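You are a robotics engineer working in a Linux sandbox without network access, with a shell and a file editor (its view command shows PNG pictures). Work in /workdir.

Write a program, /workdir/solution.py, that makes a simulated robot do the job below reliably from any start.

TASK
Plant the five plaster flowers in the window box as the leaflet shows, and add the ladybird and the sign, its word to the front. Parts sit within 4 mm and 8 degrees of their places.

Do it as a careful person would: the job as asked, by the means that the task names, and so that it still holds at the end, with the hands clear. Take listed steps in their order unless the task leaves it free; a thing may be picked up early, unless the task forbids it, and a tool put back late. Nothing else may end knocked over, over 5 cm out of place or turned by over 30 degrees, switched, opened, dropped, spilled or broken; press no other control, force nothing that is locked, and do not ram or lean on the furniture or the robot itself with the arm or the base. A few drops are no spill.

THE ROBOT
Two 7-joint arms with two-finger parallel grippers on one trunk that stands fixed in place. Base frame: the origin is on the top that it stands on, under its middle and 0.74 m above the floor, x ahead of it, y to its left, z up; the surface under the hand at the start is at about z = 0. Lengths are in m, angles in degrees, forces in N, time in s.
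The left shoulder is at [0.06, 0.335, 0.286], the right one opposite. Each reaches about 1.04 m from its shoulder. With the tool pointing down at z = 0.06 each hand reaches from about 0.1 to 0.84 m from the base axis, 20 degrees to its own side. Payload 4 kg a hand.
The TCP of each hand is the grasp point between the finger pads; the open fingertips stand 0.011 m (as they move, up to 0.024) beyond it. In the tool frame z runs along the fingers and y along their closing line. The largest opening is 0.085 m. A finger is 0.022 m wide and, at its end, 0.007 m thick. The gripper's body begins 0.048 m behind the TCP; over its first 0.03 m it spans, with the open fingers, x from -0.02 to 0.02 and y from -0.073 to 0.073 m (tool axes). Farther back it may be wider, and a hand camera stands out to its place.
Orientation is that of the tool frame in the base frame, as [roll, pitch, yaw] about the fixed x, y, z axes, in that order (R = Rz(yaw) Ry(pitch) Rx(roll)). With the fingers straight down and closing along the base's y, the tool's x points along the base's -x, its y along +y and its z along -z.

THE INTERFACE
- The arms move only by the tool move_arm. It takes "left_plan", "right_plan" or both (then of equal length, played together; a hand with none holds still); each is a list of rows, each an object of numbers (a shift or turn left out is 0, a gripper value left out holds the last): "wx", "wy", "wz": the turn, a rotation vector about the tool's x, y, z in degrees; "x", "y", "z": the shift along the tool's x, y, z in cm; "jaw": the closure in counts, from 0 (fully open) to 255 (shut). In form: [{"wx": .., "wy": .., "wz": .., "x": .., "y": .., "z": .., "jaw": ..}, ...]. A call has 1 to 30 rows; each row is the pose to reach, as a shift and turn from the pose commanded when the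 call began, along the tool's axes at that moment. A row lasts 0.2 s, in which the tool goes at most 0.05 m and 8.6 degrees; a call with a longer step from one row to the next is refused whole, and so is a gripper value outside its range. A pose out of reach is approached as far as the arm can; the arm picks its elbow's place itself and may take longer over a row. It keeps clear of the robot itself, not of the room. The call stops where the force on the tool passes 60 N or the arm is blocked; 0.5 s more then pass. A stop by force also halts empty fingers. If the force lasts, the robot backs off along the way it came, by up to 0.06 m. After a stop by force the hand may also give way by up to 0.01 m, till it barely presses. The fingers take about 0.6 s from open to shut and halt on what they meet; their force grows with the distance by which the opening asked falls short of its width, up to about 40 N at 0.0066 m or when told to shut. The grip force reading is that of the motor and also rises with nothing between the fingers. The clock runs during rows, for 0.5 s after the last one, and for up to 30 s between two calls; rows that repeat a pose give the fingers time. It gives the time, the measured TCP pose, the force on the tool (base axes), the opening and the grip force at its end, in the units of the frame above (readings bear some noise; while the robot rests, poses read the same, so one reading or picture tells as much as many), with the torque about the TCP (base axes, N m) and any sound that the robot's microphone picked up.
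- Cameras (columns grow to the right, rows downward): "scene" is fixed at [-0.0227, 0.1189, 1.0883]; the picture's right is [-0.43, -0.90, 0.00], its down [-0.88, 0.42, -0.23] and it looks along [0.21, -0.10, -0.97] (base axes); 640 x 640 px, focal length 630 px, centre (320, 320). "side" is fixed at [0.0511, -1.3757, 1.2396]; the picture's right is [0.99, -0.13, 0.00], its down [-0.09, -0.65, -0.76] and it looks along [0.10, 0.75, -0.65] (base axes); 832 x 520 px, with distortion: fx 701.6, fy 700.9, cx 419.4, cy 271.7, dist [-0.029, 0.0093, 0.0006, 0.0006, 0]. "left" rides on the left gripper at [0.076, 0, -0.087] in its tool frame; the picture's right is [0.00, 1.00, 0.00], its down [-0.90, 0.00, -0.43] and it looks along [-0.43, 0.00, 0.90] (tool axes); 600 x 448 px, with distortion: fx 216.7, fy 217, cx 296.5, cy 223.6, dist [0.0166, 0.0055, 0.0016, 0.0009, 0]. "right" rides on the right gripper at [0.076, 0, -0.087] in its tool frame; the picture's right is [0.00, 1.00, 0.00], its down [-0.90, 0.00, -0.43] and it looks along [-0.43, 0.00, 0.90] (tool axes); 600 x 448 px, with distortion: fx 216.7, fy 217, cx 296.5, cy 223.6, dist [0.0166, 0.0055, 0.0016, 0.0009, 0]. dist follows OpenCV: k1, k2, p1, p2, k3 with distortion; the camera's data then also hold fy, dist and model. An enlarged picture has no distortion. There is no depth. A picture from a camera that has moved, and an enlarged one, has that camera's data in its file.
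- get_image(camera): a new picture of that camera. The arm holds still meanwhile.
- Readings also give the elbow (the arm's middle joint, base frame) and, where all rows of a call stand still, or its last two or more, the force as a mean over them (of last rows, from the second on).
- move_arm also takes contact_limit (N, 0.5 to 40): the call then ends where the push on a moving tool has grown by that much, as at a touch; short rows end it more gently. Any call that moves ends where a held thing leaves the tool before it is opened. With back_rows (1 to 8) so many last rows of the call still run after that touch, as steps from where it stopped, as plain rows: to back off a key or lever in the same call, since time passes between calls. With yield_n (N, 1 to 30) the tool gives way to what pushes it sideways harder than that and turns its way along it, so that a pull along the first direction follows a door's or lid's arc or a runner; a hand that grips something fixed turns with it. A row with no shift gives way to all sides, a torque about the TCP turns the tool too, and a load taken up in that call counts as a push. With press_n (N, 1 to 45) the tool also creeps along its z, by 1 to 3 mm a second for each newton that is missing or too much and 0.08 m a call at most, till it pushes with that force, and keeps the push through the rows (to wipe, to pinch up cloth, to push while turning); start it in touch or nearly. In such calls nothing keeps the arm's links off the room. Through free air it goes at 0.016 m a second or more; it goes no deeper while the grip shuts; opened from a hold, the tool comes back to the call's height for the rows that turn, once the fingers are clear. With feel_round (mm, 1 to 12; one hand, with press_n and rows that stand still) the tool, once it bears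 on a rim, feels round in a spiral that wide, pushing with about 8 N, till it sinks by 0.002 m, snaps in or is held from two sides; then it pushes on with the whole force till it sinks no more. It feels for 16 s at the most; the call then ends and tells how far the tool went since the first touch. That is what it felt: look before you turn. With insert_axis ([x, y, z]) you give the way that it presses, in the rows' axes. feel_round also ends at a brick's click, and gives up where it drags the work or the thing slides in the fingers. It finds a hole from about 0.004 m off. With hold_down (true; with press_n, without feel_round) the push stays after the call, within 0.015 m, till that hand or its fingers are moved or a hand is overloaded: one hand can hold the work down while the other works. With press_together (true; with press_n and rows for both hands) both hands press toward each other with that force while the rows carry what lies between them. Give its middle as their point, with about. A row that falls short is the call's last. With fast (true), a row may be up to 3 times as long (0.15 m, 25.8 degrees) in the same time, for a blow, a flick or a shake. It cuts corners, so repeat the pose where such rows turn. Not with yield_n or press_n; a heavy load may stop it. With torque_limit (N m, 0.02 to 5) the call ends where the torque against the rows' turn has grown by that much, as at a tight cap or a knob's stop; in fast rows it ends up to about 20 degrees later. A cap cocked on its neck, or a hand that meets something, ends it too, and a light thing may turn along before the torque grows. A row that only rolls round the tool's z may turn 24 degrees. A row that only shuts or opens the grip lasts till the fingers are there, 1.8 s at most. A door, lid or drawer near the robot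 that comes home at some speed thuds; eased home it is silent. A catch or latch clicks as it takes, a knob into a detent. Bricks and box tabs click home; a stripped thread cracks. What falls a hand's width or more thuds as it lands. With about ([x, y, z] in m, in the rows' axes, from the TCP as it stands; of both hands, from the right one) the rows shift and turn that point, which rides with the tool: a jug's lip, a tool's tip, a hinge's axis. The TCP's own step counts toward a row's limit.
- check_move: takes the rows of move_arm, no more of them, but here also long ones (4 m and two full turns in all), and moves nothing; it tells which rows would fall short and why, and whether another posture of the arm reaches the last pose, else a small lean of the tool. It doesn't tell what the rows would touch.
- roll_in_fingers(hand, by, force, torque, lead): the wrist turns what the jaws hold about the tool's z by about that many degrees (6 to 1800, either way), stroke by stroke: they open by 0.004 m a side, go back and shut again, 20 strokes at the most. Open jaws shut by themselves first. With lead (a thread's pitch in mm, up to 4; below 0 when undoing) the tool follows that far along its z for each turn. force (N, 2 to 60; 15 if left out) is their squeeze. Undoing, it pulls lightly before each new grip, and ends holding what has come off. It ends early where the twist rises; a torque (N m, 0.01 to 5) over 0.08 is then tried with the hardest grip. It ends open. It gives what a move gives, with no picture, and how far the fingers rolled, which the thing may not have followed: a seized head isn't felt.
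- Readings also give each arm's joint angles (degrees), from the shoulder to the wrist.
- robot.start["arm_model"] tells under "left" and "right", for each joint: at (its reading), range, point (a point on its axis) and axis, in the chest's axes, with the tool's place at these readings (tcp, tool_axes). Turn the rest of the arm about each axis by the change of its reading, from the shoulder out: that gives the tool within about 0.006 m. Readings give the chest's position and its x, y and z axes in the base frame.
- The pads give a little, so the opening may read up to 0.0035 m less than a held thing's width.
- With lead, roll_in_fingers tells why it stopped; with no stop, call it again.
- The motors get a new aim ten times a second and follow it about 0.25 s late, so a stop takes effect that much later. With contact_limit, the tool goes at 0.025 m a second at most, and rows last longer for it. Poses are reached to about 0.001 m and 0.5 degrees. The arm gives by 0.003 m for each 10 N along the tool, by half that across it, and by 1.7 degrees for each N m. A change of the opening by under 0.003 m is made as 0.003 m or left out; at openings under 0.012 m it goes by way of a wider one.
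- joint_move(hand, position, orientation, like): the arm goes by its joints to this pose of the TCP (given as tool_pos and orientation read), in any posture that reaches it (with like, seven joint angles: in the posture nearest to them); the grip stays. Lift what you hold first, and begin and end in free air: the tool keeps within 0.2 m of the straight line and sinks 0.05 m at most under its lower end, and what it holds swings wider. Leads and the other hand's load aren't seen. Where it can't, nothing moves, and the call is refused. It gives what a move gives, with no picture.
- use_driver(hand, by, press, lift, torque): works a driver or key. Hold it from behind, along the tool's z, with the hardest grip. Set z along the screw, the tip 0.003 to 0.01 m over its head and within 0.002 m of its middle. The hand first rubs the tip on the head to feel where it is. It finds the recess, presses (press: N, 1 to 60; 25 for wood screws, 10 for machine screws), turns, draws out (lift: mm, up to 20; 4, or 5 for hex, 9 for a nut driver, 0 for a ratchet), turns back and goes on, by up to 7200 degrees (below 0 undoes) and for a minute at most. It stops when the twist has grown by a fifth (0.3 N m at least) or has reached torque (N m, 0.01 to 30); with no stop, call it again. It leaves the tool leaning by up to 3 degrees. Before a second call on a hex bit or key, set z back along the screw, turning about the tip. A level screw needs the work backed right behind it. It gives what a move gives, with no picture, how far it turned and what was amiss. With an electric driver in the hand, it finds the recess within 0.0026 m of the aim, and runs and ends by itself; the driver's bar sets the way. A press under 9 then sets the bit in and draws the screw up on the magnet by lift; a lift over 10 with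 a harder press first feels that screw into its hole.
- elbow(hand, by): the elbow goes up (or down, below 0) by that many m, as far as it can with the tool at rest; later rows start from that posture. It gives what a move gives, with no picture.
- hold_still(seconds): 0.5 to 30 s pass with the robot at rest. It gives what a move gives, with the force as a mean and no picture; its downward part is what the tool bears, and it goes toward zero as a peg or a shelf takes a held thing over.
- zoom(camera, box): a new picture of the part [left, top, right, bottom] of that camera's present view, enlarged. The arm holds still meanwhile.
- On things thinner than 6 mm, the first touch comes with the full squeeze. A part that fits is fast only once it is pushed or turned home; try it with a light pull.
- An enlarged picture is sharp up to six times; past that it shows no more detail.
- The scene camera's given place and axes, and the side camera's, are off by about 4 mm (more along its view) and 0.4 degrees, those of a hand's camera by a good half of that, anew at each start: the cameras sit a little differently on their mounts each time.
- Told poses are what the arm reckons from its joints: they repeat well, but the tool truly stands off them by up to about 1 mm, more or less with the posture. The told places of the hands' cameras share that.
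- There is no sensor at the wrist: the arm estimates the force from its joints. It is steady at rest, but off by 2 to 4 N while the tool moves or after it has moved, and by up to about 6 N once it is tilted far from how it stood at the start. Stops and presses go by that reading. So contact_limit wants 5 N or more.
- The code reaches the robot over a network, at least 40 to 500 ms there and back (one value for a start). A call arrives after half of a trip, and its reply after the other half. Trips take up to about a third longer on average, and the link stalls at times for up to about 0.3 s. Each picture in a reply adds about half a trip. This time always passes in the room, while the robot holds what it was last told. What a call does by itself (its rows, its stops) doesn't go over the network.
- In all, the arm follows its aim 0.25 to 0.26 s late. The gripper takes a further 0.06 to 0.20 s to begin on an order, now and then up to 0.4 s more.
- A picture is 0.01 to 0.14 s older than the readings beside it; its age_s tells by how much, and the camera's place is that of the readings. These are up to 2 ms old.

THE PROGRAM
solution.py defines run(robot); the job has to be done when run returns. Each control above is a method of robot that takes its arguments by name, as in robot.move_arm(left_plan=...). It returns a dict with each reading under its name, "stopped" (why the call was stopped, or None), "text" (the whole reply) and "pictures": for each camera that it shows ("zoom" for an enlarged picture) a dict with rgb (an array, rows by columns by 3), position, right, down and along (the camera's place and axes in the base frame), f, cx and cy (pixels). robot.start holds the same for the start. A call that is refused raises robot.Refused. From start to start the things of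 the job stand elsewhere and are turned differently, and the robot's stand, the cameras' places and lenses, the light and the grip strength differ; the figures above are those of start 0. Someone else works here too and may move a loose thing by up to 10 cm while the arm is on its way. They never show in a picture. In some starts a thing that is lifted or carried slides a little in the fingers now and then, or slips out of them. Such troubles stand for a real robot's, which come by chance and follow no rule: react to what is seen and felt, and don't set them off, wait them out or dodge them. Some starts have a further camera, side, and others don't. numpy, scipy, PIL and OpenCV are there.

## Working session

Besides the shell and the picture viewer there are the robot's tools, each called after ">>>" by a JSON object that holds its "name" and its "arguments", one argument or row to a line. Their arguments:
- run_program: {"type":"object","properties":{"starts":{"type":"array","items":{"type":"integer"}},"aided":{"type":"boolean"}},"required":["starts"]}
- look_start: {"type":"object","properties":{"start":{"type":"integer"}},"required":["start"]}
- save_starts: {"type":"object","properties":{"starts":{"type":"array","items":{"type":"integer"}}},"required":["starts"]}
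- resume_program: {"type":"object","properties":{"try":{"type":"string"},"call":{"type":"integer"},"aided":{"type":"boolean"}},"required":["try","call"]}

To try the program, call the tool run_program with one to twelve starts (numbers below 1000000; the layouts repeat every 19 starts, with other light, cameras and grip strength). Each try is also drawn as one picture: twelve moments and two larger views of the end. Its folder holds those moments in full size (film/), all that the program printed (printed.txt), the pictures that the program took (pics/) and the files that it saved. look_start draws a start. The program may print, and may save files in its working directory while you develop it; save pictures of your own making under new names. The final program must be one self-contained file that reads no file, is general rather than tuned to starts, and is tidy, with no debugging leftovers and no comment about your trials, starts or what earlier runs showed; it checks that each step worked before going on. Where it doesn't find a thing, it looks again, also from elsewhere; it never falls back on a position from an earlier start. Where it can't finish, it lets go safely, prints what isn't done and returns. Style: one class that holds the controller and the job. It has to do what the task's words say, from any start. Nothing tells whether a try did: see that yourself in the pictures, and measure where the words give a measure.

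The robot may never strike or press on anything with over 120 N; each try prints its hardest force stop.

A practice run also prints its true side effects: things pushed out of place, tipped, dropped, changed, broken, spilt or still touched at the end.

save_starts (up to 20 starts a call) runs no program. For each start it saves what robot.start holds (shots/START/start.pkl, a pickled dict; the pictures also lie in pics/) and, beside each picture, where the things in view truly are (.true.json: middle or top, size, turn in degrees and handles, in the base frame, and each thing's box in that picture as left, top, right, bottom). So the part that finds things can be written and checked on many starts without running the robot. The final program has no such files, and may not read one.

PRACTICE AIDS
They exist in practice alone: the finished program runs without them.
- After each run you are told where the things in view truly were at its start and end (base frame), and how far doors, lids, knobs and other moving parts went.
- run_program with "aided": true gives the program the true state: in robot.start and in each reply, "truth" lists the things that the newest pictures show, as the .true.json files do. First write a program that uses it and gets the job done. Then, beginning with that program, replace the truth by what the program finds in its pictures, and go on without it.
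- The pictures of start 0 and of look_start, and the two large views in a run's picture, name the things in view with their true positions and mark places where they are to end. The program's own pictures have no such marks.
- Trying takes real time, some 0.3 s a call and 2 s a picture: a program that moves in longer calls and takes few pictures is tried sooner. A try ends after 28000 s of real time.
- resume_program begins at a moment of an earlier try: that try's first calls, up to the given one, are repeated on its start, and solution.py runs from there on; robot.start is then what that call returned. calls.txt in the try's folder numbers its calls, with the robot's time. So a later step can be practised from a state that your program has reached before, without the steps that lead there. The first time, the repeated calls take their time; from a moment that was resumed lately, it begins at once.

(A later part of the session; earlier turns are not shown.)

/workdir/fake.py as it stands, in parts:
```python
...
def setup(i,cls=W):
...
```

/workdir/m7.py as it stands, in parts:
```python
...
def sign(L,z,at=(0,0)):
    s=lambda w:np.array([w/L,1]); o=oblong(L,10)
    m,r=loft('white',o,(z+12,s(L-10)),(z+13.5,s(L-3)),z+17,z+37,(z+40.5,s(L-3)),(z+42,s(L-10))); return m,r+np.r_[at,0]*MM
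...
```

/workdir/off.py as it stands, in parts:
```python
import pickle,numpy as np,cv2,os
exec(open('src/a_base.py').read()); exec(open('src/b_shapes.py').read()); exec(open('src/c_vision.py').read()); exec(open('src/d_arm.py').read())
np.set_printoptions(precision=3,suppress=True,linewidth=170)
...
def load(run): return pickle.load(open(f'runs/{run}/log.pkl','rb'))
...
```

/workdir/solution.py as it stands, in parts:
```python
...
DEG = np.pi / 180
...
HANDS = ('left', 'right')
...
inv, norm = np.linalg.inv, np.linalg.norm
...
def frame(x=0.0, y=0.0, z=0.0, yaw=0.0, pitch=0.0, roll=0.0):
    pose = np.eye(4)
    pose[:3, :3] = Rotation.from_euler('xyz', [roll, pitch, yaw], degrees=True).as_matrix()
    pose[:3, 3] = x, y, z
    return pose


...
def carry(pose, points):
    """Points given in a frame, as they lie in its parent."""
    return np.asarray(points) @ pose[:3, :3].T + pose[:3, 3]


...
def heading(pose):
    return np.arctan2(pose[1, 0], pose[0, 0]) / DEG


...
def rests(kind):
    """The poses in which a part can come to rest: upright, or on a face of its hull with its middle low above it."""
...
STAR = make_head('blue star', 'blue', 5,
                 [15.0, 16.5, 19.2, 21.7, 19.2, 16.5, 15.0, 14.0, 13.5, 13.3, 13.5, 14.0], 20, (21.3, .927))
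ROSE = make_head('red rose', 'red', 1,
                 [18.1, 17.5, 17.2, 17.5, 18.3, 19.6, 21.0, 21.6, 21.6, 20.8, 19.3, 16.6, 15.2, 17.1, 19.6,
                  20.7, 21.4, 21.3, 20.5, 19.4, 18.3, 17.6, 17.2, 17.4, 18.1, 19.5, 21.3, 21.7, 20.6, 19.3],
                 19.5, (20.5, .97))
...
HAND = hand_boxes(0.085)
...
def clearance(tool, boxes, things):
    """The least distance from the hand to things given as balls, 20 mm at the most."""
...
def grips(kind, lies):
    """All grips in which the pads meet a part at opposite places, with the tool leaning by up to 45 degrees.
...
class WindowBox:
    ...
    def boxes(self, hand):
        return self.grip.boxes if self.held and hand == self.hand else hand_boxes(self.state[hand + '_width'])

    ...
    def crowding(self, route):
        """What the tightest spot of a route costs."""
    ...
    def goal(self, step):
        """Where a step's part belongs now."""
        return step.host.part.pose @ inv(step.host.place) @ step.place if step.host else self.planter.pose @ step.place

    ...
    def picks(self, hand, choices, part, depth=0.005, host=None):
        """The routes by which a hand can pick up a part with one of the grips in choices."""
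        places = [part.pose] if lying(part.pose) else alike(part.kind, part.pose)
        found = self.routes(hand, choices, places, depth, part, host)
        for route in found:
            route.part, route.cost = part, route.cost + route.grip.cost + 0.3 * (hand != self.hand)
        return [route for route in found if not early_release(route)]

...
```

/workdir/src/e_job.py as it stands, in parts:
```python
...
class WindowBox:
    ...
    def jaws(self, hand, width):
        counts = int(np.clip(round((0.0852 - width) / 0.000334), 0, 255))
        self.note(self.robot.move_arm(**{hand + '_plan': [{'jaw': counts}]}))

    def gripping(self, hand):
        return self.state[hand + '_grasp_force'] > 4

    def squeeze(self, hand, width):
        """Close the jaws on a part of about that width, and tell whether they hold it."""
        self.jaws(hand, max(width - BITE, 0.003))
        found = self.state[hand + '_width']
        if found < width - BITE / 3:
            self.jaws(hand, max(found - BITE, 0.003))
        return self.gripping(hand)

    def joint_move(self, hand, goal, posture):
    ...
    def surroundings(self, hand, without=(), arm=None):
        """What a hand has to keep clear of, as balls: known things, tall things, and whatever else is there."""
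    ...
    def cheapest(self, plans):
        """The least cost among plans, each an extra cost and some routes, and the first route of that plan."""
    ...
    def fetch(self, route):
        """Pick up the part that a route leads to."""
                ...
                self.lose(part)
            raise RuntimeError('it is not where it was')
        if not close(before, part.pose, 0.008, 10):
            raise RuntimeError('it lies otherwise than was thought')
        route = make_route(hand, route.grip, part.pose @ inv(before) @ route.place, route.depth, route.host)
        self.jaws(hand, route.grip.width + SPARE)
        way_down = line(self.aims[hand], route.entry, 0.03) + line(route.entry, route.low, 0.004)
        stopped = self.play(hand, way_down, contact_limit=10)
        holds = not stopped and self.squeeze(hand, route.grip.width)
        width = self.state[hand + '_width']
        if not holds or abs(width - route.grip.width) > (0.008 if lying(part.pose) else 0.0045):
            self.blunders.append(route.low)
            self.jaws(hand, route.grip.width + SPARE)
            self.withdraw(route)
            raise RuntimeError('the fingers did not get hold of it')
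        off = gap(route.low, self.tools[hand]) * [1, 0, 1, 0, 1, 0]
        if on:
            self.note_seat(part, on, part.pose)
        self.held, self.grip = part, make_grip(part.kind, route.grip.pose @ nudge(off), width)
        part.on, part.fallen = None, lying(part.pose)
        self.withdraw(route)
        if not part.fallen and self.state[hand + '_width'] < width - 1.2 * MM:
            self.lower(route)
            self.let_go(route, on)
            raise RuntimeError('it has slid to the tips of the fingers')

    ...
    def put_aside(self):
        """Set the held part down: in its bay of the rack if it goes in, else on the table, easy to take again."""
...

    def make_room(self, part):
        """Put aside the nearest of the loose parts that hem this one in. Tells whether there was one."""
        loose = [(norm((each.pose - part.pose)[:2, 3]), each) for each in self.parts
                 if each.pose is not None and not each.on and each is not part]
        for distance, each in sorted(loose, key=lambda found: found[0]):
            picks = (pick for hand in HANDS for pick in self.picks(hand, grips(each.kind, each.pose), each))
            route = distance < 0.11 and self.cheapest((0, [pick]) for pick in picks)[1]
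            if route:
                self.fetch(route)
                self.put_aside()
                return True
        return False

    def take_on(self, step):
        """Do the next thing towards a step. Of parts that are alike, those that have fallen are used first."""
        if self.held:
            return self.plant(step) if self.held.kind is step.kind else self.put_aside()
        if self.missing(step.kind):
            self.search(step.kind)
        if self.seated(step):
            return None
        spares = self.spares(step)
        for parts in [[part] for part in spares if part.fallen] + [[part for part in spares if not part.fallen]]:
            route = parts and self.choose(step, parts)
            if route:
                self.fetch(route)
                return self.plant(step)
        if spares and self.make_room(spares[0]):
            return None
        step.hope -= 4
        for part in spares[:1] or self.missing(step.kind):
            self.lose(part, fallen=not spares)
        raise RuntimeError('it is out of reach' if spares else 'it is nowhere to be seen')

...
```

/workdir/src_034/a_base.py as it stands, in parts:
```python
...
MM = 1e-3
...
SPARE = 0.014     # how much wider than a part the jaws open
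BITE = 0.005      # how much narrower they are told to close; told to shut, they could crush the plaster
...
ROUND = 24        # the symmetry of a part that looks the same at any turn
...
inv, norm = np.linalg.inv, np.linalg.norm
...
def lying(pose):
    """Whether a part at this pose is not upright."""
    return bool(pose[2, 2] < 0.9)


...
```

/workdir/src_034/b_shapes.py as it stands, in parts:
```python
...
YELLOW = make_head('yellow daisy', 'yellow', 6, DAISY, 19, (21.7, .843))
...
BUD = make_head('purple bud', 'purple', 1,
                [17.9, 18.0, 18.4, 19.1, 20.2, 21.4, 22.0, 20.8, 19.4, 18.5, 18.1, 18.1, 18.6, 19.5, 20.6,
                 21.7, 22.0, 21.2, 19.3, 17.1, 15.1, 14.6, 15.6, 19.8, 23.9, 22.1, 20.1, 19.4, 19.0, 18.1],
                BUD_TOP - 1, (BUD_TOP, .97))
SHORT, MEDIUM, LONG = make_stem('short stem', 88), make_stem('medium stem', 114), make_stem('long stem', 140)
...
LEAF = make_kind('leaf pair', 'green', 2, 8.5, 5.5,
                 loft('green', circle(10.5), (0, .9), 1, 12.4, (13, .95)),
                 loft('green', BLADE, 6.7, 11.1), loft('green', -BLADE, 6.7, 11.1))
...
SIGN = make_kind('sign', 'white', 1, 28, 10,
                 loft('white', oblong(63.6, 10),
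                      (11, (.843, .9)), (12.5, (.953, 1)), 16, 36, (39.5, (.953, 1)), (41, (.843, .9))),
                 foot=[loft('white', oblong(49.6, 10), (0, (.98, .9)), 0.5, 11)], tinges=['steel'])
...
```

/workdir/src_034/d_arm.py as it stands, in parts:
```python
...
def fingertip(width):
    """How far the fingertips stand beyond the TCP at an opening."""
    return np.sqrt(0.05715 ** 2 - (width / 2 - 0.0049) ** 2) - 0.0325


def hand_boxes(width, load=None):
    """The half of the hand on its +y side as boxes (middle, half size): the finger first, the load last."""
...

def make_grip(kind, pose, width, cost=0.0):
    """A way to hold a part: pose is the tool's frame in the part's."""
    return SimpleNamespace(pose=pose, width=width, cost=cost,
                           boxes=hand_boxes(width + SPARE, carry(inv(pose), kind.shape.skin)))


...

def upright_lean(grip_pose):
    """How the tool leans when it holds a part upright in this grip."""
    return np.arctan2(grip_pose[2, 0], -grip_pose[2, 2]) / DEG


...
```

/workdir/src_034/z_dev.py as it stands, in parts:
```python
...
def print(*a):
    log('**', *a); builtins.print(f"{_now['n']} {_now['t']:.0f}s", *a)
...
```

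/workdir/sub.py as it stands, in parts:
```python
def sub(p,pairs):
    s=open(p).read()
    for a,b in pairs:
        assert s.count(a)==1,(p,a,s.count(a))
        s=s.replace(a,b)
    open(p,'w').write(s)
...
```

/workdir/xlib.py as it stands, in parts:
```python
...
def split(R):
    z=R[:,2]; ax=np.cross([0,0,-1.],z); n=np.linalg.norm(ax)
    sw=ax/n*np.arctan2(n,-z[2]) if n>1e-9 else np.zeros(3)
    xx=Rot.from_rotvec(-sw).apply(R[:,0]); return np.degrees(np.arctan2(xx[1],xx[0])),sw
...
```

```bash
cd /workdir && python - <<'EOF'
import cv2,numpy as np
ims=[cv2.resize(cv2.imread(f'runs/036_start1001/pics/{n}.png'),(600,448)) for n in ['394_zoom','403_right','405_zoom','432_zoom']]
cv2.imwrite('t.png',np.vstack([np.hstack(ims[:2]),np.hstack(ims[2:])]))
EOF
cat fake.py
```

```text
import sys,time,glob
from off import *
exec(open('src/e_job.py').read())
def truth(i):
    seen={}
    for f in glob.glob(f'shots/{i}/pics/*.true.json'):
        for t in json.load(open(f))['things']: seen[(t['name'],tuple(t['centre']))]=t
    return list(seen.values())
class Fake:
    class Refused(Exception): pass
    def __init__(s,i):
        s.start=start(i); s.st=dict(s.start); s.m={h:arm_model(s.start,h) for h in HANDS}; s.t=0; s.w=None
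    def put(s,h,T,q):
        s.st=dict(s.st); s.st[h+'_tool_pos']=T[:3,3].tolist(); s.st[h+'_orientation']=Rotation.from_matrix(T[:3,:3]).as_euler('xyz',degrees=True).tolist(); s.st[h+'_joint angles']=list(q); s.st['stopped']=None
        return s.st
    def move_arm(s,**k):
        h='left' if 'left_plan' in k else 'right'; rows=k[h+'_plan']; T0=toolpose(s.st,h); q=s.st[h+'_joint angles']
        if 'jaw' in rows[0]:
            w=.0852-rows[0]['jaw']*.000334; s.st=dict(s.st); g=s.low and abs(s.st[h+'_width']-.019-w)<.0011; s.st[h+'_width']=s.st[h+'_width']-.014 if g else w; s.st[h+'_grasp_force']=20*g; s.t+=1.2; return s.st
        for r in rows[::3]+rows[-1:]:
            T=T0@nudge([r['x']/100,r['y']/100,r['z']/100,r['wx']*DEG,r['wy']*DEG,r['wz']*DEG]); q,c=follow(s.m[h],[q],T[None]); q=q[0]
        if np.isinf(c[0]): print('      !! limit',h,q.round())
        s.t+=.5+.2*len(rows); s.low='contact_limit' in k
        return s.put(h,T,q)
    def joint_move(s,hand,position,orientation,like):
        s.t+=1.5+abs(np.array(like)-s.st[hand+'_joint angles']).max()/22; s.low=False
        return s.put(hand,frame(*position,*orientation[::-1]),like)
class W(WindowBox):
    def look(s,*a,**k): return None
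    def measure(s,p,h): return True
    def measure_load(s,v): pass
    def measure_place(s,v,step): return s.goal(step)
    def planter_stands(s,h): return True
    def lower(s,r):
        s.move(r.hand,r.entry); s.move(r.hand,raised(r.low,early_release(r))); return True
    def cheapest(s,plans):
        c,r=super().cheapest(plans)
        if r is not None:
            lean=np.degrees(np.arccos(np.clip(-r.low[2,2],-1,1)))
            s.nt+=f' [{r.hand[0]} c{c:.1f} t{r.crowding:.1f} l{lean:.0f} w{r.grip.width*1e3:.0f}'+(f' e{early_release(r)*1e3:.0f}' if early_release(r) else '')+']'
            s.worst=max(s.worst,c)
        else: s.nt+=' [none]'; s.worst=99
        return c,r
    def leg(s,*a):
        o=super().leg(*a); s.tt.append(round(o[0],1)); return o
    def travel(s,hand,goal,posture):
        s.tt=[]; q=s.angles(hand)
        try: super().travel(hand,goal,posture)
        finally:
            if len(s.tt)>1: print('      travel',hand,q.round(),posture.round(),*s.tt[:15])
    def put_aside(s): s.nt+=' ASIDE'; super().put_aside()
NAMES={'red rose head':ROSE,'yellow daisy head':YELLOW,'pink daisy head':PINK,'purple bud head':BUD,'blue star flower head':STAR,'leaf pair':LEAF}
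def setup(i,cls=W):
    f=Fake(i); w=cls(f); T=truth(i); f.w='grip'; f.low=False; w.nt=''; w.worst=0
    P=[t for t in T if 'planter' in t['name']][0]; L=[t for t in T if t['name']=='long stem'][0]
    w.shift(w.planter,frame(*P['centre'][:2],0,P['yaw'])); w.shift(w.rack,frame(*L['centre'][:2],0,L['yaw'])@frame(.035,-.072))
    for t in T:
        if t['name'] in NAMES:
            p=[p for p in w.missing() if p.kind is NAMES[t['name']]][0]; p.pose=frame(*t['centre'][:2],0,t['yaw'])
    rose=[p for p in w.parts if p.kind is ROSE][0]; best=(0,None)
    for v in w.views.values():
        for m,t in patches(v,'red',.012,4e-4,16e-4):
            if norm(m[:2]-rose.pose[:2,3])>.035 and t>.2:
                p,o,sh=recognise(v,LADYBIRD.shape,['red'],frame(*m[:2]),[0,90,180,270],.01)
                if o>best[0]: best=(o,p)
    [p for p in w.parts if p.kind is LADYBIRD][0].pose=best[1]
    w.map_others(list(w.views.values()))
    return f,w
if __name__=='__main__':
  for i in map(int,sys.argv[1:]):
    f,w=setup(i); t0=time.time(); print('== layout',i,'others',len(w.others),'lady',w.parts[6].pose[:2,3])
    for step in w.steps:
        w.nt=''; w.worst=0; w.carry_out(step)
        if w.worst>6 or len(sys.argv)==2: print(f'  {step.kind.name:13s}',w.nt)
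    print(f'  cpu {time.time()-t0:.0f} sim {f.t:.0f}',[s.kind.name for s in w.steps if not s.part])
```

View /workdir/t.png

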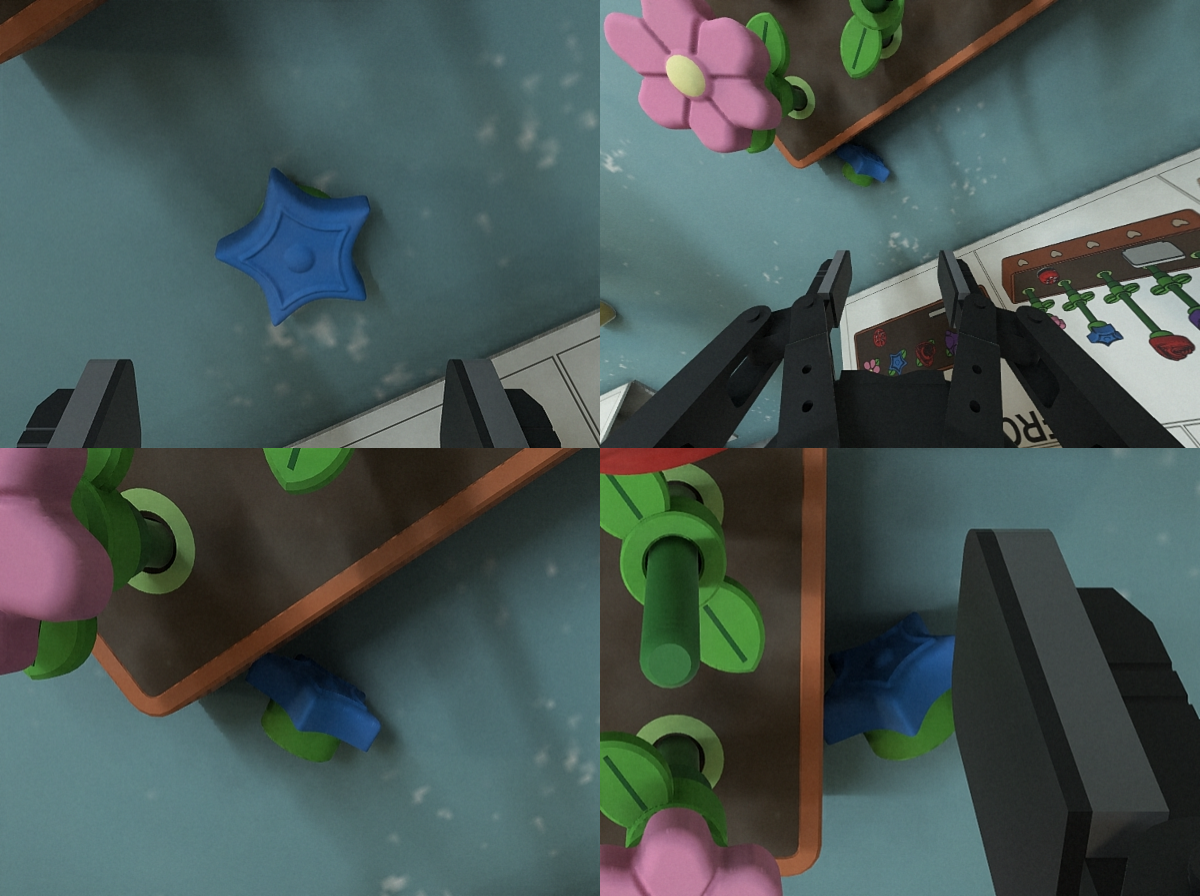

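```bash
cd /workdir && cat mc1.py; tail -30 mc1.txt
```

```text
import sys,pickle
from fake import *
from multiprocessing import Pool
def job(i):
    rng=np.random.default_rng(i); f,w=setup(i); out=[]
    for sn,step in enumerate(w.steps):
        r0=w.choose(step); part=r0.part; home=part.pose
        if part.on is None:
            cases=[home]
            ar=w.surroundings('left',(part,)); low=np.vstack([ar.known,ar.others]); low=low[low[:,2]-low[:,3]<.03]
            rad=norm(part.kind.shape.skin[:,:2],axis=1).max()
            for _ in range(200):
                if len(cases)>10: break
                a=rng.uniform(0,2*np.pi); d=rng.uniform(.05,.1); P=frame(d*np.cos(a),d*np.sin(a))@home@frame(yaw=rng.uniform(-20,20))
                if P[0,3]<0 or (norm(low[:,:2]-P[:2,3],axis=1)-low[:,3]).min()<rad: continue
                if any((abs(carry(inv(t.pose),P[:3,3]))<t.shape.skin.max(0)).all() for t in (w.planter,w.rack)): continue
                cases.append(P)
            for k,P in enumerate(cases):
                part.pose=P; hid=[p for p in w.parts if p.kind is part.kind and p is not part and p.on is None]; keep=w.spares
                w.spares=lambda s:[part]; w.worst=0
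                try: r=w.choose(step); lean=np.degrees(np.arccos(np.clip(-r.low[2,2],-1,1))); res=(w.worst,lean,r.grip.width*1e3,r.crowding)
                except RuntimeError: res=(99,0,0,0)
                del w.spares
                d=norm(low[:,:2]-P[:2,3],axis=1)-low[:,3]; j=d.argmin()
                near=[p.kind.name for p in w.parts if p.pose is not None and p is not part and norm(p.pose[:2,3]-low[j,:2])<.03]
                near=near[0] if near else 'post' if norm(low[j,:2])<.06 else 'base' if low[j,3]>0 else 'other' if (norm(w.others[:,:2]-low[j,:2],axis=1)<1e-6).any() else 'box'
                out.append((i,sn,step.kind.name,k,P,res,near,d[j]))
        part.pose=w.goal(step); part.on=w.planter; step.part=part
    return out
if __name__=='__main__':
    with Pool(2) as p: R=sum(p.map(job,range(19),1),[])
    pickle.dump(R,open('mc1.pkl','wb'))
    for name in dict.fromkeys(r[2] for r in R):
        for moved in (0,1):
            c=np.array([r[5] for r in R if r[2]==name and (r[3]>0)==moved])
            print(name,moved,len(c),'none',(c[:,0]==99).sum(),'lean45',(c[:,1]>40).sum(),'lean30',((c[:,1]>25)&(c[:,1]<40)).sum(),'tip',(c[:,2]>50).sum(),'tip30+',((c[:,2]>50)&(c[:,1]>25)).sum(),'>6',((c[:,0]>6)&(c[:,0]<99)).sum())
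    for r in R:
        if r[5][0]==99 or r[5][1]>40 or (r[5][2]>50 and r[5][1]>25): print(r[:4],(r[4][:2,3]*1e3).round(),round(heading(r[4])),np.round(r[5],1),r[6],round(r[7]*1e3))
(10, 11, 'leaf pair', 5) [168. 353.] -102 [ 6.8 30.  56.4  1.2] base 56
(10, 12, 'yellow daisy', 6) [ 145. -372.] -132 [11.4 45.  42.   5.9] base 35
(11, 9, 'leaf pair', 3) [ 68. -41.] 67 [17.7 45.  56.4  3.1] post 30
(12, 10, 'leaf pair', 4) [98.  3.] -106 [14.5 45.  21.   0.4] leaf pair 29
(12, 10, 'leaf pair', 9) [83. -4.] -105 [16.3 45.  21.   2.4] leaf pair 29
(13, 8, 'leaf pair', 1) [254. 151.] 134 [99  0  0  0] box 30
(13, 8, 'leaf pair', 2) [255. 128.] 132 [99  0  0  0] box 29
(13, 16, 'red rose', 3) [ 50. -51.] 24 [ 5.  45.  38.6  0.9] post 22
(14, 9, 'leaf pair', 6) [ 85. -19.] 137 [99  0  0  0] blue star 29
(14, 10, 'leaf pair', 6) [253. 337.] -57 [99  0  0  0] box 38
(14, 10, 'leaf pair', 9) [175. 372.] -63 [ 6.1 30.  56.4  1.2] base 67
(14, 11, 'leaf pair', 1) [128. 413.] 156 [ 6.1 30.  56.4  0.6] base 53
(14, 11, 'leaf pair', 4) [129. 421.] 163 [15.6 45.  21.   2.9] base 59
(14, 11, 'leaf pair', 8) [113. 402.] -178 [15.3 45.  21.   2.6] base 34
(14, 12, 'yellow daisy', 7) [ 14. 193.] -47 [ 6.7 45.  38.4  3.1] pink daisy 25
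(14, 15, 'blue star', 5) [73. -3.] -159 [ 4.3 45.  38.3  0.9] post 23
(15, 7, 'leaf pair', 7) [102. 253.] -165 [10.1 30.  56.4  0. ] base 33
(15, 11, 'leaf pair', 1) [271.  52.] 125 [11.8 45.  56.4  2.7] box 29
(15, 11, 'leaf pair', 4) [264.  74.] 128 [11.3 45.  56.4  2.2] box 33
(15, 11, 'leaf pair', 6) [254. 180.] 126 [13.  30.  56.4  3.2] box 32
(16, 8, 'leaf pair', 1) [273.  45.] -62 [17.5 45.  56.4  2.8] sign 29
(16, 9, 'leaf pair', 2) [445. 104.] 63 [19.9 45.  21.   6.4] box 30
(16, 10, 'leaf pair', 10) [11.  6.] -74 [99  0  0  0] post 37
(16, 11, 'leaf pair', 1) [ 516. -104.] -70 [ 5.3 30.  56.4  0.5] other 36
(16, 11, 'leaf pair', 6) [510. -97.] -65 [ 5.1 30.  56.4  0.3] other 42
(18, 7, 'leaf pair', 1) [ 49. 245.] 166 [99  0  0  0] base 31
(18, 7, 'leaf pair', 9) [ 86. 235.] -172 [10.1 30.  56.4  0. ] base 43
(18, 11, 'leaf pair', 3) [257.  72.] -131 [12.6 30.  56.4  2.7] pink daisy 30
(18, 11, 'leaf pair', 8) [261. -76.] -116 [99  0  0  0] box 30
(18, 15, 'blue star', 8) [ 141. -316.] 30 [ 4.  45.  38.3  0.6] base 22
```

```bash
cd /workdir && md5sum solution.py final_036.py && cat > h1.py <<'EOF'
from fake import *
f,w=setup(13)
star=[s for s in w.steps if s.kind is STAR][0]
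for step in w.steps:
    if step.kind in (STAR,ROSE): continue
    part=[p for p in w.parts if p.kind is step.kind and p.on is not w.planter][0]
    part.pose=w.goal(step); part.on=w.planter; step.part=part
part=[p for p in w.parts if p.kind is STAR][0]
R=rests(STAR); print([ (round(np.degrees(np.arccos(r[2,2]))),r[2,3].round(4)) for r in R])
side=[r for r in R if abs(r[2,2])<.3][0]
for ax in (60,65,70,75,90,110):
    P=frame(yaw=ax-np.arctan2(side[1,2],side[0,2])/DEG)@side
    m=carry(P,STAR.shape.middle); P=frame(.421-m[0],-.072-m[1])@P
    part.pose=P; part.fallen=True
    print('axis',ax,'gap to wall',(carry(inv(w.planter.pose)@P,STAR.shape.skin)[:,1].min()-.0553)*1e3)
    G=grips(STAR,P); rows=[]
    for hand in HANDS:
        for r in w.picks(hand,G,part):
            bare=r.grip.boxes[:len(HAND)]
            rows.append((clearance(r.low,bare,r.around.known)*1e3,clearance(r.low,bare,r.around.others)*1e3,clearance(r.near,bare,r.around.known)*1e3,clearance(r.near,bare,r.around.others)*1e3,w.crowding(r),heading(r.low),np.degrees(np.arccos(-r.low[2,2])),r.grip.width*1e3,hand=='left'))
    rows=np.array(sorted(rows,reverse=True)); print(len(G),len(rows)); print(rows[:6].round(1))
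EOF
python h1.py
```

```text
64d23bab933a59b7aa8128be1809a2e6  solution.py
64d23bab933a59b7aa8128be1809a2e6  final_036.py
[(0, np.float64(0.0)), (180, np.float64(0.0213)), (63, np.float64(0.0105)), (48, np.float64(0.0084)), (90, np.float64(0.0176))]
axis 60 gap to wall 3.0636468356499136
56 88
[[ -2.6 -23.1  20.  -22.8   inf 150.   45.   21.3   0. ]
 [ -2.6 -23.1  20.  -22.8   inf -30.   45.   21.3   0. ]
 [ -3.2  20.    8.8  20.    inf -30.    0.   21.3   1. ]
 [ -3.2  20.    8.8  20.    inf -30.    0.   21.3   0. ]
 [ -3.3  20.   20.   20.    inf 150.   15.   21.3   1. ]
 [ -3.3  20.   20.   20.    inf 150.   15.   21.3   0. ]]
axis 65 gap to wall 2.235159068234606
56 88
[[ -1.  -22.6  20.  -22.6   inf -25.   45.   21.3   0. ]
 [ -1.  -22.6  20.  -22.6   inf 155.   45.   21.3   0. ]
 [ -1.3  16.6  20.   20.    inf -25.   15.   21.3   1. ]
 [ -1.3  16.6  20.   20.    inf -25.   15.   21.3   0. ]
 [ -1.3  20.   20.   20.    inf 155.   15.   21.3   1. ]
 [ -1.3  20.   20.   20.    inf 155.   15.   21.3   0. ]]
axis 70 gap to wall 1.53204597029398
56 90
[[ -0.5  11.8  20.   20.    inf -20.   15.   21.3   1. ]
 [ -0.5  11.8  20.   20.    inf -20.   15.   21.3   0. ]
 [ -0.5  20.   20.   20.    inf 160.   15.   21.3   1. ]
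 [ -0.5  20.   20.   20.    inf 160.   15.   21.3   0. ]
 [ -0.5   4.5  20.    7.4   inf 160.   30.   21.3   0. ]
 [ -0.5  -7.   20.   -7.9   inf -20.   30.   21.3   0. ]]
axis 75 gap to wall 0.9596586570546489
56 92
[[  0.9 -23.3  20.  -23.3   inf -15.   45.   21.3   0. ]
 [  0.9 -23.3  20.  -23.3   inf 165.   45.   21.3   0. ]
 [  0.4   8.6  20.   18.6   inf -15.   15.   21.3   1. ]
 [  0.4   8.6  20.   18.6   inf -15.   15.   21.3   0. ]
 [  0.4  20.   20.   20.    inf 165.   15.   21.3   1. ]
 [  0.4  20.   20.   20.    inf 165.   15.   21.3   0. ]]
axis 90 gap to wall 0.06524794912406151
56 89
[[  7.   20.   20.   20.    2.9 180.   15.   21.3   1. ]
 [  7.   20.   20.   20.    2.9 180.   15.   21.3   0. ]
 [  7.    8.9  20.   19.1   3.   -0.   15.   21.3   1. ]
 [  7.    8.9  20.   19.1   3.   -0.   15.   21.3   0. ]
 [  6.4   0.9  20.    5.9   5.5 180.   30.   21.3   0. ]
 [  6.4  -8.   20.   -8.4   inf  -0.   30.   21.3   0. ]]
axis 110 gap to wall -1.9340105035091302
56 85
[[   0.7    4.7   20.     7.4    inf -160.    30.    21.3    1. ]
 [   0.7    4.7   20.     7.4    inf -160.    30.    21.3    0. ]
 [   0.7   -7.    20.    -7.1    inf   20.    30.    21.3    1. ]
 [   0.7   -7.    20.    -7.1    inf   20.    30.    21.3    0. ]
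 [   0.4   20.    20.    20.     inf -160.    15.    21.3    1. ]
 [   0.4   20.    20.    20.     inf -160.    15.    21.3    0. ]]
```

```bash
cd /workdir && cat > mc2.py <<'EOF'
import sys,pickle
from fake import *
from multiprocessing import Pool
def grips2(kind,lies,offsets,skewed):
    rest = lies if lying(lies) else np.eye(4)
    ground, along = carry(rest, kind.shape.skin)[:, 2].min(), rest[:2, 2 if abs(rest[2, 2]) < 0.95 else 0]
    may_roll = lying(rest) and np.ptp(kind.shape.skin, axis=0).max() < 0.05
    found = []
    pivots=[kind.pivot, 0.02] if lying(rest) and kind.fold == ROUND else [kind.pivot]
    for pivot, turn, off in product(pivots, np.arange(0, 360 if lying(rest) else 360 / kind.fold, 18 if kind is STAR else 15), offsets):
        spot = carry(rest, [0, 0, pivot])
        level, height = inv(rest) @ frame(*spot, np.arctan2(along[1], along[0]) / DEG + turn) @ frame(off), spot[2] - ground
        x, y, z = carry(inv(level), kind.shape.skin).T
        between = (abs(x) < 0.0115) & (z > -kind.reach)
        if between.sum()<5: continue
        x, y = x[between], y[between]
        width, (first, second) = np.ptp(y), (x[y > y.max() - 0.5 * MM], x[y < y.min() + 0.5 * MM])
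        skew = max(first.min(), second.min()) - min(first.max(), second.max())
        if width > 0.068 or (skew > (0.3 if may_roll else 0.03) * width and not skewed) or kind is SIGN and abs(level[1, 1]) > 0.2: continue
        for lean in (0, -15, 15, -30, 30, -45, 45):
            sin, cos = abs(np.sin(lean * DEG)), np.cos(lean * DEG)
            too_low = max(0, kind.reach * cos + 0.011 * sin + min(2.5 * MM, 0.3 * height) - height)
            aside = min(too_low / (sin + 1e-9), 0.011 * sin)
            reach = kind.reach - (too_low - aside * sin) / cos
            pose = (level @ frame(y=(y.max() + y.min()) / 2, roll=180) @ frame(pitch=lean) @ frame(np.sign(lean) * aside, 0, reach - fingertip(width)))
            found.append(make_grip(kind, pose, width, (lean/30)**2+abs(off)*100+10*max(skew,0)/width))
    return found
def feasible(w,part,G):
    return any(w.crowding(r)<np.inf for hand in HANDS for r in sorted(w.picks(hand,G,part),key=lambda r:r.cost))
def sample_pose(rng,w,part,cat):
    kind=part.kind; R=rests(kind); R=[r for r in R if not(kind.fold==ROUND and not lying(r))]
    ar=w.surroundings('left',(part,)); tree=cKDTree(ar.known[ar.known[:,3]==0][:,:3])
    for _ in range(300):
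        r=frame(yaw=rng.uniform(0,360))@R[rng.integers(len(R))]; r=frame(*-carry(r,kind.shape.middle)[:2])@r
        S=carry(r,kind.shape.skin)
        if cat=='soil':
            P=w.planter.pose@frame(rng.uniform(-.13,.13),rng.uniform(-.04,.04),.04)@r
            if (abs(carry(inv(w.planter.pose)@P,kind.shape.skin))[:,:2]>[.16,.06]).any(): continue
            pts=carry(P,kind.shape.skin); pts=pts[pts[:,2]>.045]
            if tree.query(pts)[0].min()<.003: continue
            return P
        thing=w.planter if cat=='wall' else w.rack; half=thing.shape.skin.max(0)
        ax=int(rng.random()<half[0]/(half[0]+half[1])); sg=rng.choice([-1,1]); p=np.zeros(3)
        p[1-ax]=rng.uniform(-1,1)*half[1-ax]; p[ax]=sg*(half[ax]+(-sg*S[:,ax]).max()+.0005)
        P=thing.pose@frame(*p)@r; pts=carry(P,kind.shape.skin)
        oth=w.rack if cat=='wall' else w.planter
        if (abs(carry(inv(oth.pose),pts))<oth.shape.skin.max(0)).all(1).any(): continue
        loose=[carry(q.pose,q.kind.shape.skin) for q in w.parts if q is not part and q.on is None and q.pose is not None]
        if loose and cKDTree(np.vstack(loose)).query(pts)[0].min()<.004: continue
        if cKDTree(w.others).query(pts)[0].min()<.004: continue
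        return P
def job(i):
    rng=np.random.default_rng(i); f,w=setup(i); out=[]
    for sn,step in enumerate(w.steps):
        part=[p for p in w.parts if p.kind is step.kind and p.on is not w.planter][0]
        if step.kind is not SIGN and (sn==0 or rng.random()<.5):
            for cat in ('wall','soil'):
                P=sample_pose(rng,w,part,cat)
                if P is None: continue
                part.pose,part.on=P,None; res=[]
                for offs,sk in (((0,),False),((-.007,.007),False),((0,),True),((-.007,.007),True)):
                    res.append(bool(res and res[0]) or (len(res)==3 and any(res)) or feasible(w,part,grips2(step.kind,P,offs,sk)))
                out.append((i,sn,step.kind.name,cat,P,res,carry(inv(w.planter.pose)@P,step.kind.shape.middle)))
        part.pose=w.goal(step); part.on=w.planter; step.part=part
    return out
if __name__=='__main__':
    with Pool(2) as p: R=sum(p.map(job,range(19),1),[])
    pickle.dump(R,open('mc2.pkl','wb'))
    grp=lambda n:'stem' if 'stem' in n else n if n in('ladybird','leaf pair') else 'head'
    for g in ('ladybird','stem','leaf pair','head'):
        for cat in ('wall','soil'):
            c=np.array([r[5] for r in R if grp(r[2])==g and r[3]==cat]); print(g,cat,len(c),'base/offset/skew/both',c.sum(0))
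EOF
time OMP_NUM_THREADS=1 timeout 570 python mc2.py
```

```text
real	9m30.030s
user	0m0.774s
sys	0m0.178s
```

```bash
cd /workdir && pkill -f mc2.py; sleep 1; cat > h2.py <<'EOF'
import mc2,cProfile,pstats
from mc2 import *
cv2.setNumThreads(1)
rng=np.random.default_rng(3); t=time.time(); f,w=setup(3); print('setup',time.time()-t)
step=w.steps[8]; part=[p for p in w.parts if p.kind is step.kind][0]
def go():
  for cat in ('wall','soil'):
    t=time.time(); P=sample_pose(rng,w,part,cat); print(cat,time.time()-t); part.pose=P
    for offs,sk in (((0,),False),((-.007,.007),True)):
        t=time.time(); G=grips2(step.kind,P,offs,sk); t1=time.time(); print(len(G),feasible(w,part,G),t1-t,time.time()-t1)
go()
EOF
OMP_NUM_THREADS=1 timeout 120 python h2.py; ps aux | grep -c "mc2"
```

```text
setup 2.5611000061035156
wall 0.028360843658447266
28 True 0.009741067886352539 0.1243448257446289
168 True 0.040970563888549805 0.1939537525177002
soil 0.017228126525878906
28 True 0.008557796478271484 0.08179855346679688
168 True 0.07628417015075684 0.2915961742401123
1
```

```bash
cd /workdir && cat > mc2r.py <<'EOF'
from mc2 import *
cv2.setNumThreads(1)
k=int(sys.argv[1]); R=[]
for i in range(k,19,2):
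    t=time.time(); R+=job(i); print(i,len(R),round(time.time()-t),flush=True); pickle.dump(R,open(f'mc2_{k}.pkl','wb'))
EOF
(OMP_NUM_THREADS=1 timeout 400 python mc2r.py 0 > m0.txt 2>&1 &  OMP_NUM_THREADS=1 timeout 400 python mc2r.py 1 > m1.txt 2>&1; wait); tail -3 m0.txt m1.txt; python - <<'EOF'
import pickle,numpy as np
R=pickle.load(open('/workdir/mc2_0.pkl','rb'))+pickle.load(open('/workdir/mc2_1.pkl','rb'))
grp=lambda n:'stem' if 'stem' in n else n if n in('ladybird','leaf pair') else 'head'
for g in ('ladybird','stem','leaf pair','head'):
    for cat in ('wall','soil'):
        c=np.array([r[5] for r in R if grp(r[2])==g and r[3]==cat]); print(g,cat,len(c),'base/offset/skew/both',c.sum(0))
EOF
```

```text
ladybird wall 13 base/offset/skew/both [ 7 13  8 13]
ladybird soil 13 base/offset/skew/both [13 13 13 13]
stem wall 32 base/offset/skew/both [15 23 20 27]
stem soil 32 base/offset/skew/both [20 24 24 29]
leaf pair wall 24 base/offset/skew/both [10 13 18 21]
leaf pair soil 24 base/offset/skew/both [ 3  5  8 14]
head wall 36 base/offset/skew/both [24 31 29 31]
head soil 36 base/offset/skew/both [18 26 20 26]tail: option used in invalid context -- 3
```

```bash
cd /workdir; cat m0.txt | tail -n 12; cat m1.txt | tail -n 12
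```

```text
0 16 86
2 36 64
4 48 46
6 64 85
8 82 79
1 20 55
3 34 47
5 50 38
7 64 44
9 78 36
11 94 39
13 108 59
15 128 44
```

```bash
cd /workdir && cp -r src src_036 && python - <<'EOF'
from sub import sub,between
old=between('src/d_arm.py','def make_grip(','def upright_lean(')
new='''def make_grip(kind, pose, width, cost=0.0, makeshift=False):
    """A way to hold a part: pose is the tool's frame in the part's."""
    return SimpleNamespace(pose=pose, width=width, cost=cost, makeshift=makeshift,
                           boxes=hand_boxes(width + SPARE, carry(inv(pose), kind.shape.skin)))


def leaning_tool(kind, width, height, lean):
    """The tool's frame, at a lean, in a level frame between the pads that lies at a height above the ground.

    Where the ground keeps the pad from reaching down far enough, the part is taken nearer to its lower corner.
    """
    sin, cos = abs(np.sin(lean * DEG)), np.cos(lean * DEG)
    too_low = max(0, kind.reach * cos + 0.011 * sin + min(2.5 * MM, 0.3 * height) - height)
    aside = min(too_low / (sin + 1e-9), 0.011 * sin)
    reach = kind.reach - (too_low - aside * sin) / cos
    return frame(roll=180) @ frame(pitch=lean) @ frame(np.sign(lean) * aside, 0, reach - fingertip(width))


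def grips(kind, lies, makeshift=False):
    """All grips in which the pads meet a part at opposite places, with the tool leaning by up to 45 degrees.

    A part that has fallen over is best taken so that the tool has least to lean to set it upright;
    a stem may, at worst, be taken by its foot. Makeshift grips only do to get a part out of a tight spot:
    they may be off its middle, or so much askew that a small part turns in the fingers.
    """
    rest = lies if lying(lies) else np.eye(4)
    ground, along = carry(rest, kind.shape.skin)[:, 2].min(), rest[:2, 2 if abs(rest[2, 2]) < 0.95 else 0]
    span = np.ptp(kind.shape.skin, axis=0).max()
    most_skew = 1 if makeshift and span < 0.06 else 0.3 if lying(rest) and span < 0.05 else 0.03
    pivots = [kind.pivot, 0.02] if lying(rest) and kind.fold == ROUND else [kind.pivot]
    yaws = np.arange(0, 360 if lying(rest) else 360 / kind.fold, 18 if kind is STAR else 15)
    found = []
    for pivot, turn, offset in product(pivots, yaws, [0, -0.007, 0.007] if makeshift else [0]):
        spot = carry(rest, [0, 0, pivot])
        level = inv(rest) @ frame(*spot, np.arctan2(along[1], along[0]) / DEG + turn) @ frame(offset)
        x, y, z = carry(inv(level), kind.shape.skin).T
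        between = (abs(x) < 0.0115) & (z > -kind.reach)
        x, y = x[between], y[between]
        width, (first, second) = np.ptp(y), (x[y > y.max() - 0.5 * MM], x[y < y.min() + 0.5 * MM])
        skew = max(0, max(first.min(), second.min()) - min(first.max(), second.max())) / width
        if width > 0.068 or skew > most_skew or kind is SIGN and abs(level[1, 1]) > 0.2:
            continue
        wobble = max(0, 1 - max(np.ptp(first), np.ptp(second)) / 0.012) * (width / 0.04) ** 2
        for lean in (0, -15, 15, -30, 30, -45, 45):
            pose = level @ frame(y=(y.max() + y.min()) / 2) @ leaning_tool(kind, width, spot[2] - ground, lean)
            across, _, depth = carry(inv(pose), [0, 0, pivot])
            if offset and (abs(across) > 0.009 or depth > fingertip(width) - 0.002):
                continue
            cost = (lean / 30) ** 2 + abs(lean) / 60 + wobble + 0.3 * (skew > 0) + (kind is LEAF and turn % 90 > 0)
            if makeshift:
                cost += 10 * skew + (offset != 0)
            elif lying(rest):
                rights = pivot == kind.pivot and abs(level[2, 1]) < 0.15
                cost += 10 * skew + (abs(upright_lean(pose)) / 5 if rights else 40)
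            found.append(make_grip(kind, pose, width, cost, makeshift))
    return found


'''
sub('src/d_arm.py',[(old,new)])
old=between('src/e_job.py','    def squeeze(','    def joint_move(')
new='''    def squeeze(self, hand, width, bites=2):
        """Close the jaws on a part of about that width, further while it gives, and tell whether they hold it."""
        for _ in range(bites):
            self.jaws(hand, max(width - BITE, 0.003))
            expected, width = width, self.state[hand + '_width']
            if width >= expected - BITE / 3:
                break
        return self.gripping(hand)

'''
old2=between('src/e_job.py','    def make_room(','    def take_on(')
new2='''    def make_room(self, part):
        """Put aside a loose part that hems this one in, or else this one in a makeshift grip. Tells whether it did."""
        loose = [(norm((each.pose - part.pose)[:2, 3]), each) for each in self.parts
                 if each.pose is not None and not each.on]
        for distance, each in sorted(loose, key=lambda found: (found[1] is part, found[0])):
            picks = (pick for hand in HANDS for pick in self.picks(hand, grips(each.kind, each.pose, each is part), each))
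            route = distance < 0.11 and self.cheapest((0, [pick]) for pick in picks)[1]
            if route:
                self.fetch(route)
                self.put_aside()
                return True
        return False

'''
sub('src/e_job.py',[(old,new),(old2,new2),
("""        holds = not stopped and self.squeeze(hand, route.grip.width)
        width = self.state[hand + '_width']
        if not holds or abs(width - route.grip.width) > (0.008 if lying(part.pose) else 0.0045):
""","""        makeshift = route.grip.makeshift
        holds = not stopped and self.squeeze(hand, route.grip.width, 8 if makeshift else 2)
        width = self.state[hand + '_width']
        if not holds or not makeshift and abs(width - route.grip.width) > (0.008 if lying(part.pose) else 0.0045):
"""),
("part.on, part.fallen = None, lying(part.pose)","part.on, part.fallen = None, makeshift or lying(part.pose)")])
EOF
cat > h3.py <<'EOF'
# the proper grips must be what they were
from off import *
new=grips; g={}
exec(open('src_036/a_base.py').read()+open('src_036/b_shapes.py').read()+open('src_036/c_vision.py').read()+open('src_036/d_arm.py').read(),g)
bad=0;n=0
for name in 'LADYBIRD YELLOW BUD ROSE STAR LEAF SHORT LONG SIGN'.split():
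    for r in rests(globals()[name]):
        a=new(globals()[name],frame(yaw=20)@r); b=g['grips'](g[name],frame(yaw=20)@r); n+=1
        ok=len(a)==len(b) and all(np.allclose(x.pose,y.pose) and abs(x.cost-y.cost)<1e-9 and x.width==y.width for x,y in zip(a,b)); bad+=not ok
        m=new(globals()[name],r,True)
        if not ok: print(name,len(a),len(b))
print(n,'rests, differing',bad)
EOF
python h3.py
```

```text
69 rests, differing 0
```

```bash
cd /workdir && cat > mc3.py <<'EOF'
from fake import *
cv2.setNumThreads(1)
k=int(sys.argv[1]); R=pickle.load(open(f'mc2_{k}.pkl','rb')); out=[]
for i in sorted({r[0] for r in R}):
    f,w=setup(i)
    for sn,step in enumerate(w.steps):
        part=[p for p in w.parts if p.kind is step.kind and p.on is not w.planter][0]
        for r in R:
            if r[0]==i and r[1]==sn and not r[5][0]:
                part.pose,part.on=r[4],None; t=time.time()
                G=grips(part.kind,part.pose,True)
                c,route=w.cheapest((0,[p]) for h in HANDS for p in w.picks(h,G,part))
                out.append((r[2],r[3],route is not None,c,time.time()-t,route and route.grip.width,route and route.grip.cost))
        part.pose=w.goal(step); part.on=w.planter; step.part=part
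pickle.dump(out,open(f'mc3_{k}.pkl','wb'))
EOF
(OMP_NUM_THREADS=1 timeout 500 python mc3.py 0 &  OMP_NUM_THREADS=1 timeout 500 python mc3.py 1; wait); python - <<'EOF'
import pickle,numpy as np
R=pickle.load(open('/workdir/mc3_0.pkl','rb'))+pickle.load(open('/workdir/mc3_1.pkl','rb'))
grp=lambda n:'stem' if 'stem' in n else n if n in('ladybird','leaf pair') else 'head'
for g in ('ladybird','stem','leaf pair','head'):
    for cat in ('wall','soil'):
        c=[r for r in R if grp(r[0])==g and r[1]==cat]
        if c: print(g,cat,'failed before',len(c),'now free',sum(r[2] for r in c),'cpu max %.1f'%max(r[4] for r in c),[(round(r[5]*1e3),round(r[6],1)) for r in c if r[2]][:8])
EOF
```

```text
ladybird wall failed before 6 now free 6 cpu max 3.1 [(31, np.float64(1.7)), (36, np.float64(3.5)), (34, np.float64(1.9)), (34, np.float64(1.9)), (34, np.float64(2.9)), (19, np.float64(1.5))]
stem wall failed before 17 now free 7 cpu max 1.1 [(10, np.float64(1.5)), (47, np.float64(3.0)), (47, np.float64(3.0)), (10, np.float64(1.5)), (10, np.float64(1.5)), (47, np.float64(3.0)), (47, np.float64(3.0))]
stem soil failed before 12 now free 4 cpu max 1.5 [(10, np.float64(1.0)), (10, np.float64(1.0)), (10, np.float64(1.0)), (47, np.float64(3.0))]
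leaf pair wall failed before 14 now free 10 cpu max 5.5 [(56, np.float64(3.8)), (21, np.float64(6.4)), (13, np.float64(1.5)), (45, np.float64(6.5)), (38, np.float64(6.9)), (38, np.float64(6.9)), (45, np.float64(6.5)), (45, np.float64(6.5))]
leaf pair soil failed before 21 now free 8 cpu max 6.3 [(16, np.float64(7.7)), (18, np.float64(10.2)), (38, np.float64(6.9)), (37, np.float64(7.5)), (34, np.float64(8.7)), (55, np.float64(5.1)), (38, np.float64(5.5)), (27, np.float64(9.4))]
head wall failed before 12 now free 7 cpu max 8.6 [(42, np.float64(2.4)), (22, np.float64(1.5)), (41, np.float64(2.0)), (21, np.float64(1.5)), (21, np.float64(1.5)), (43, np.float64(3.6)), (20, np.float64(1.5))]
head soil failed before 18 now free 7 cpu max 9.4 [(34, np.float64(2.2)), (34, np.float64(2.0)), (21, np.float64(1.0)), (29, np.float64(4.3)), (38, np.float64(3.9)), (42, np.float64(3.5)), (21, np.float64(4.0))]
```

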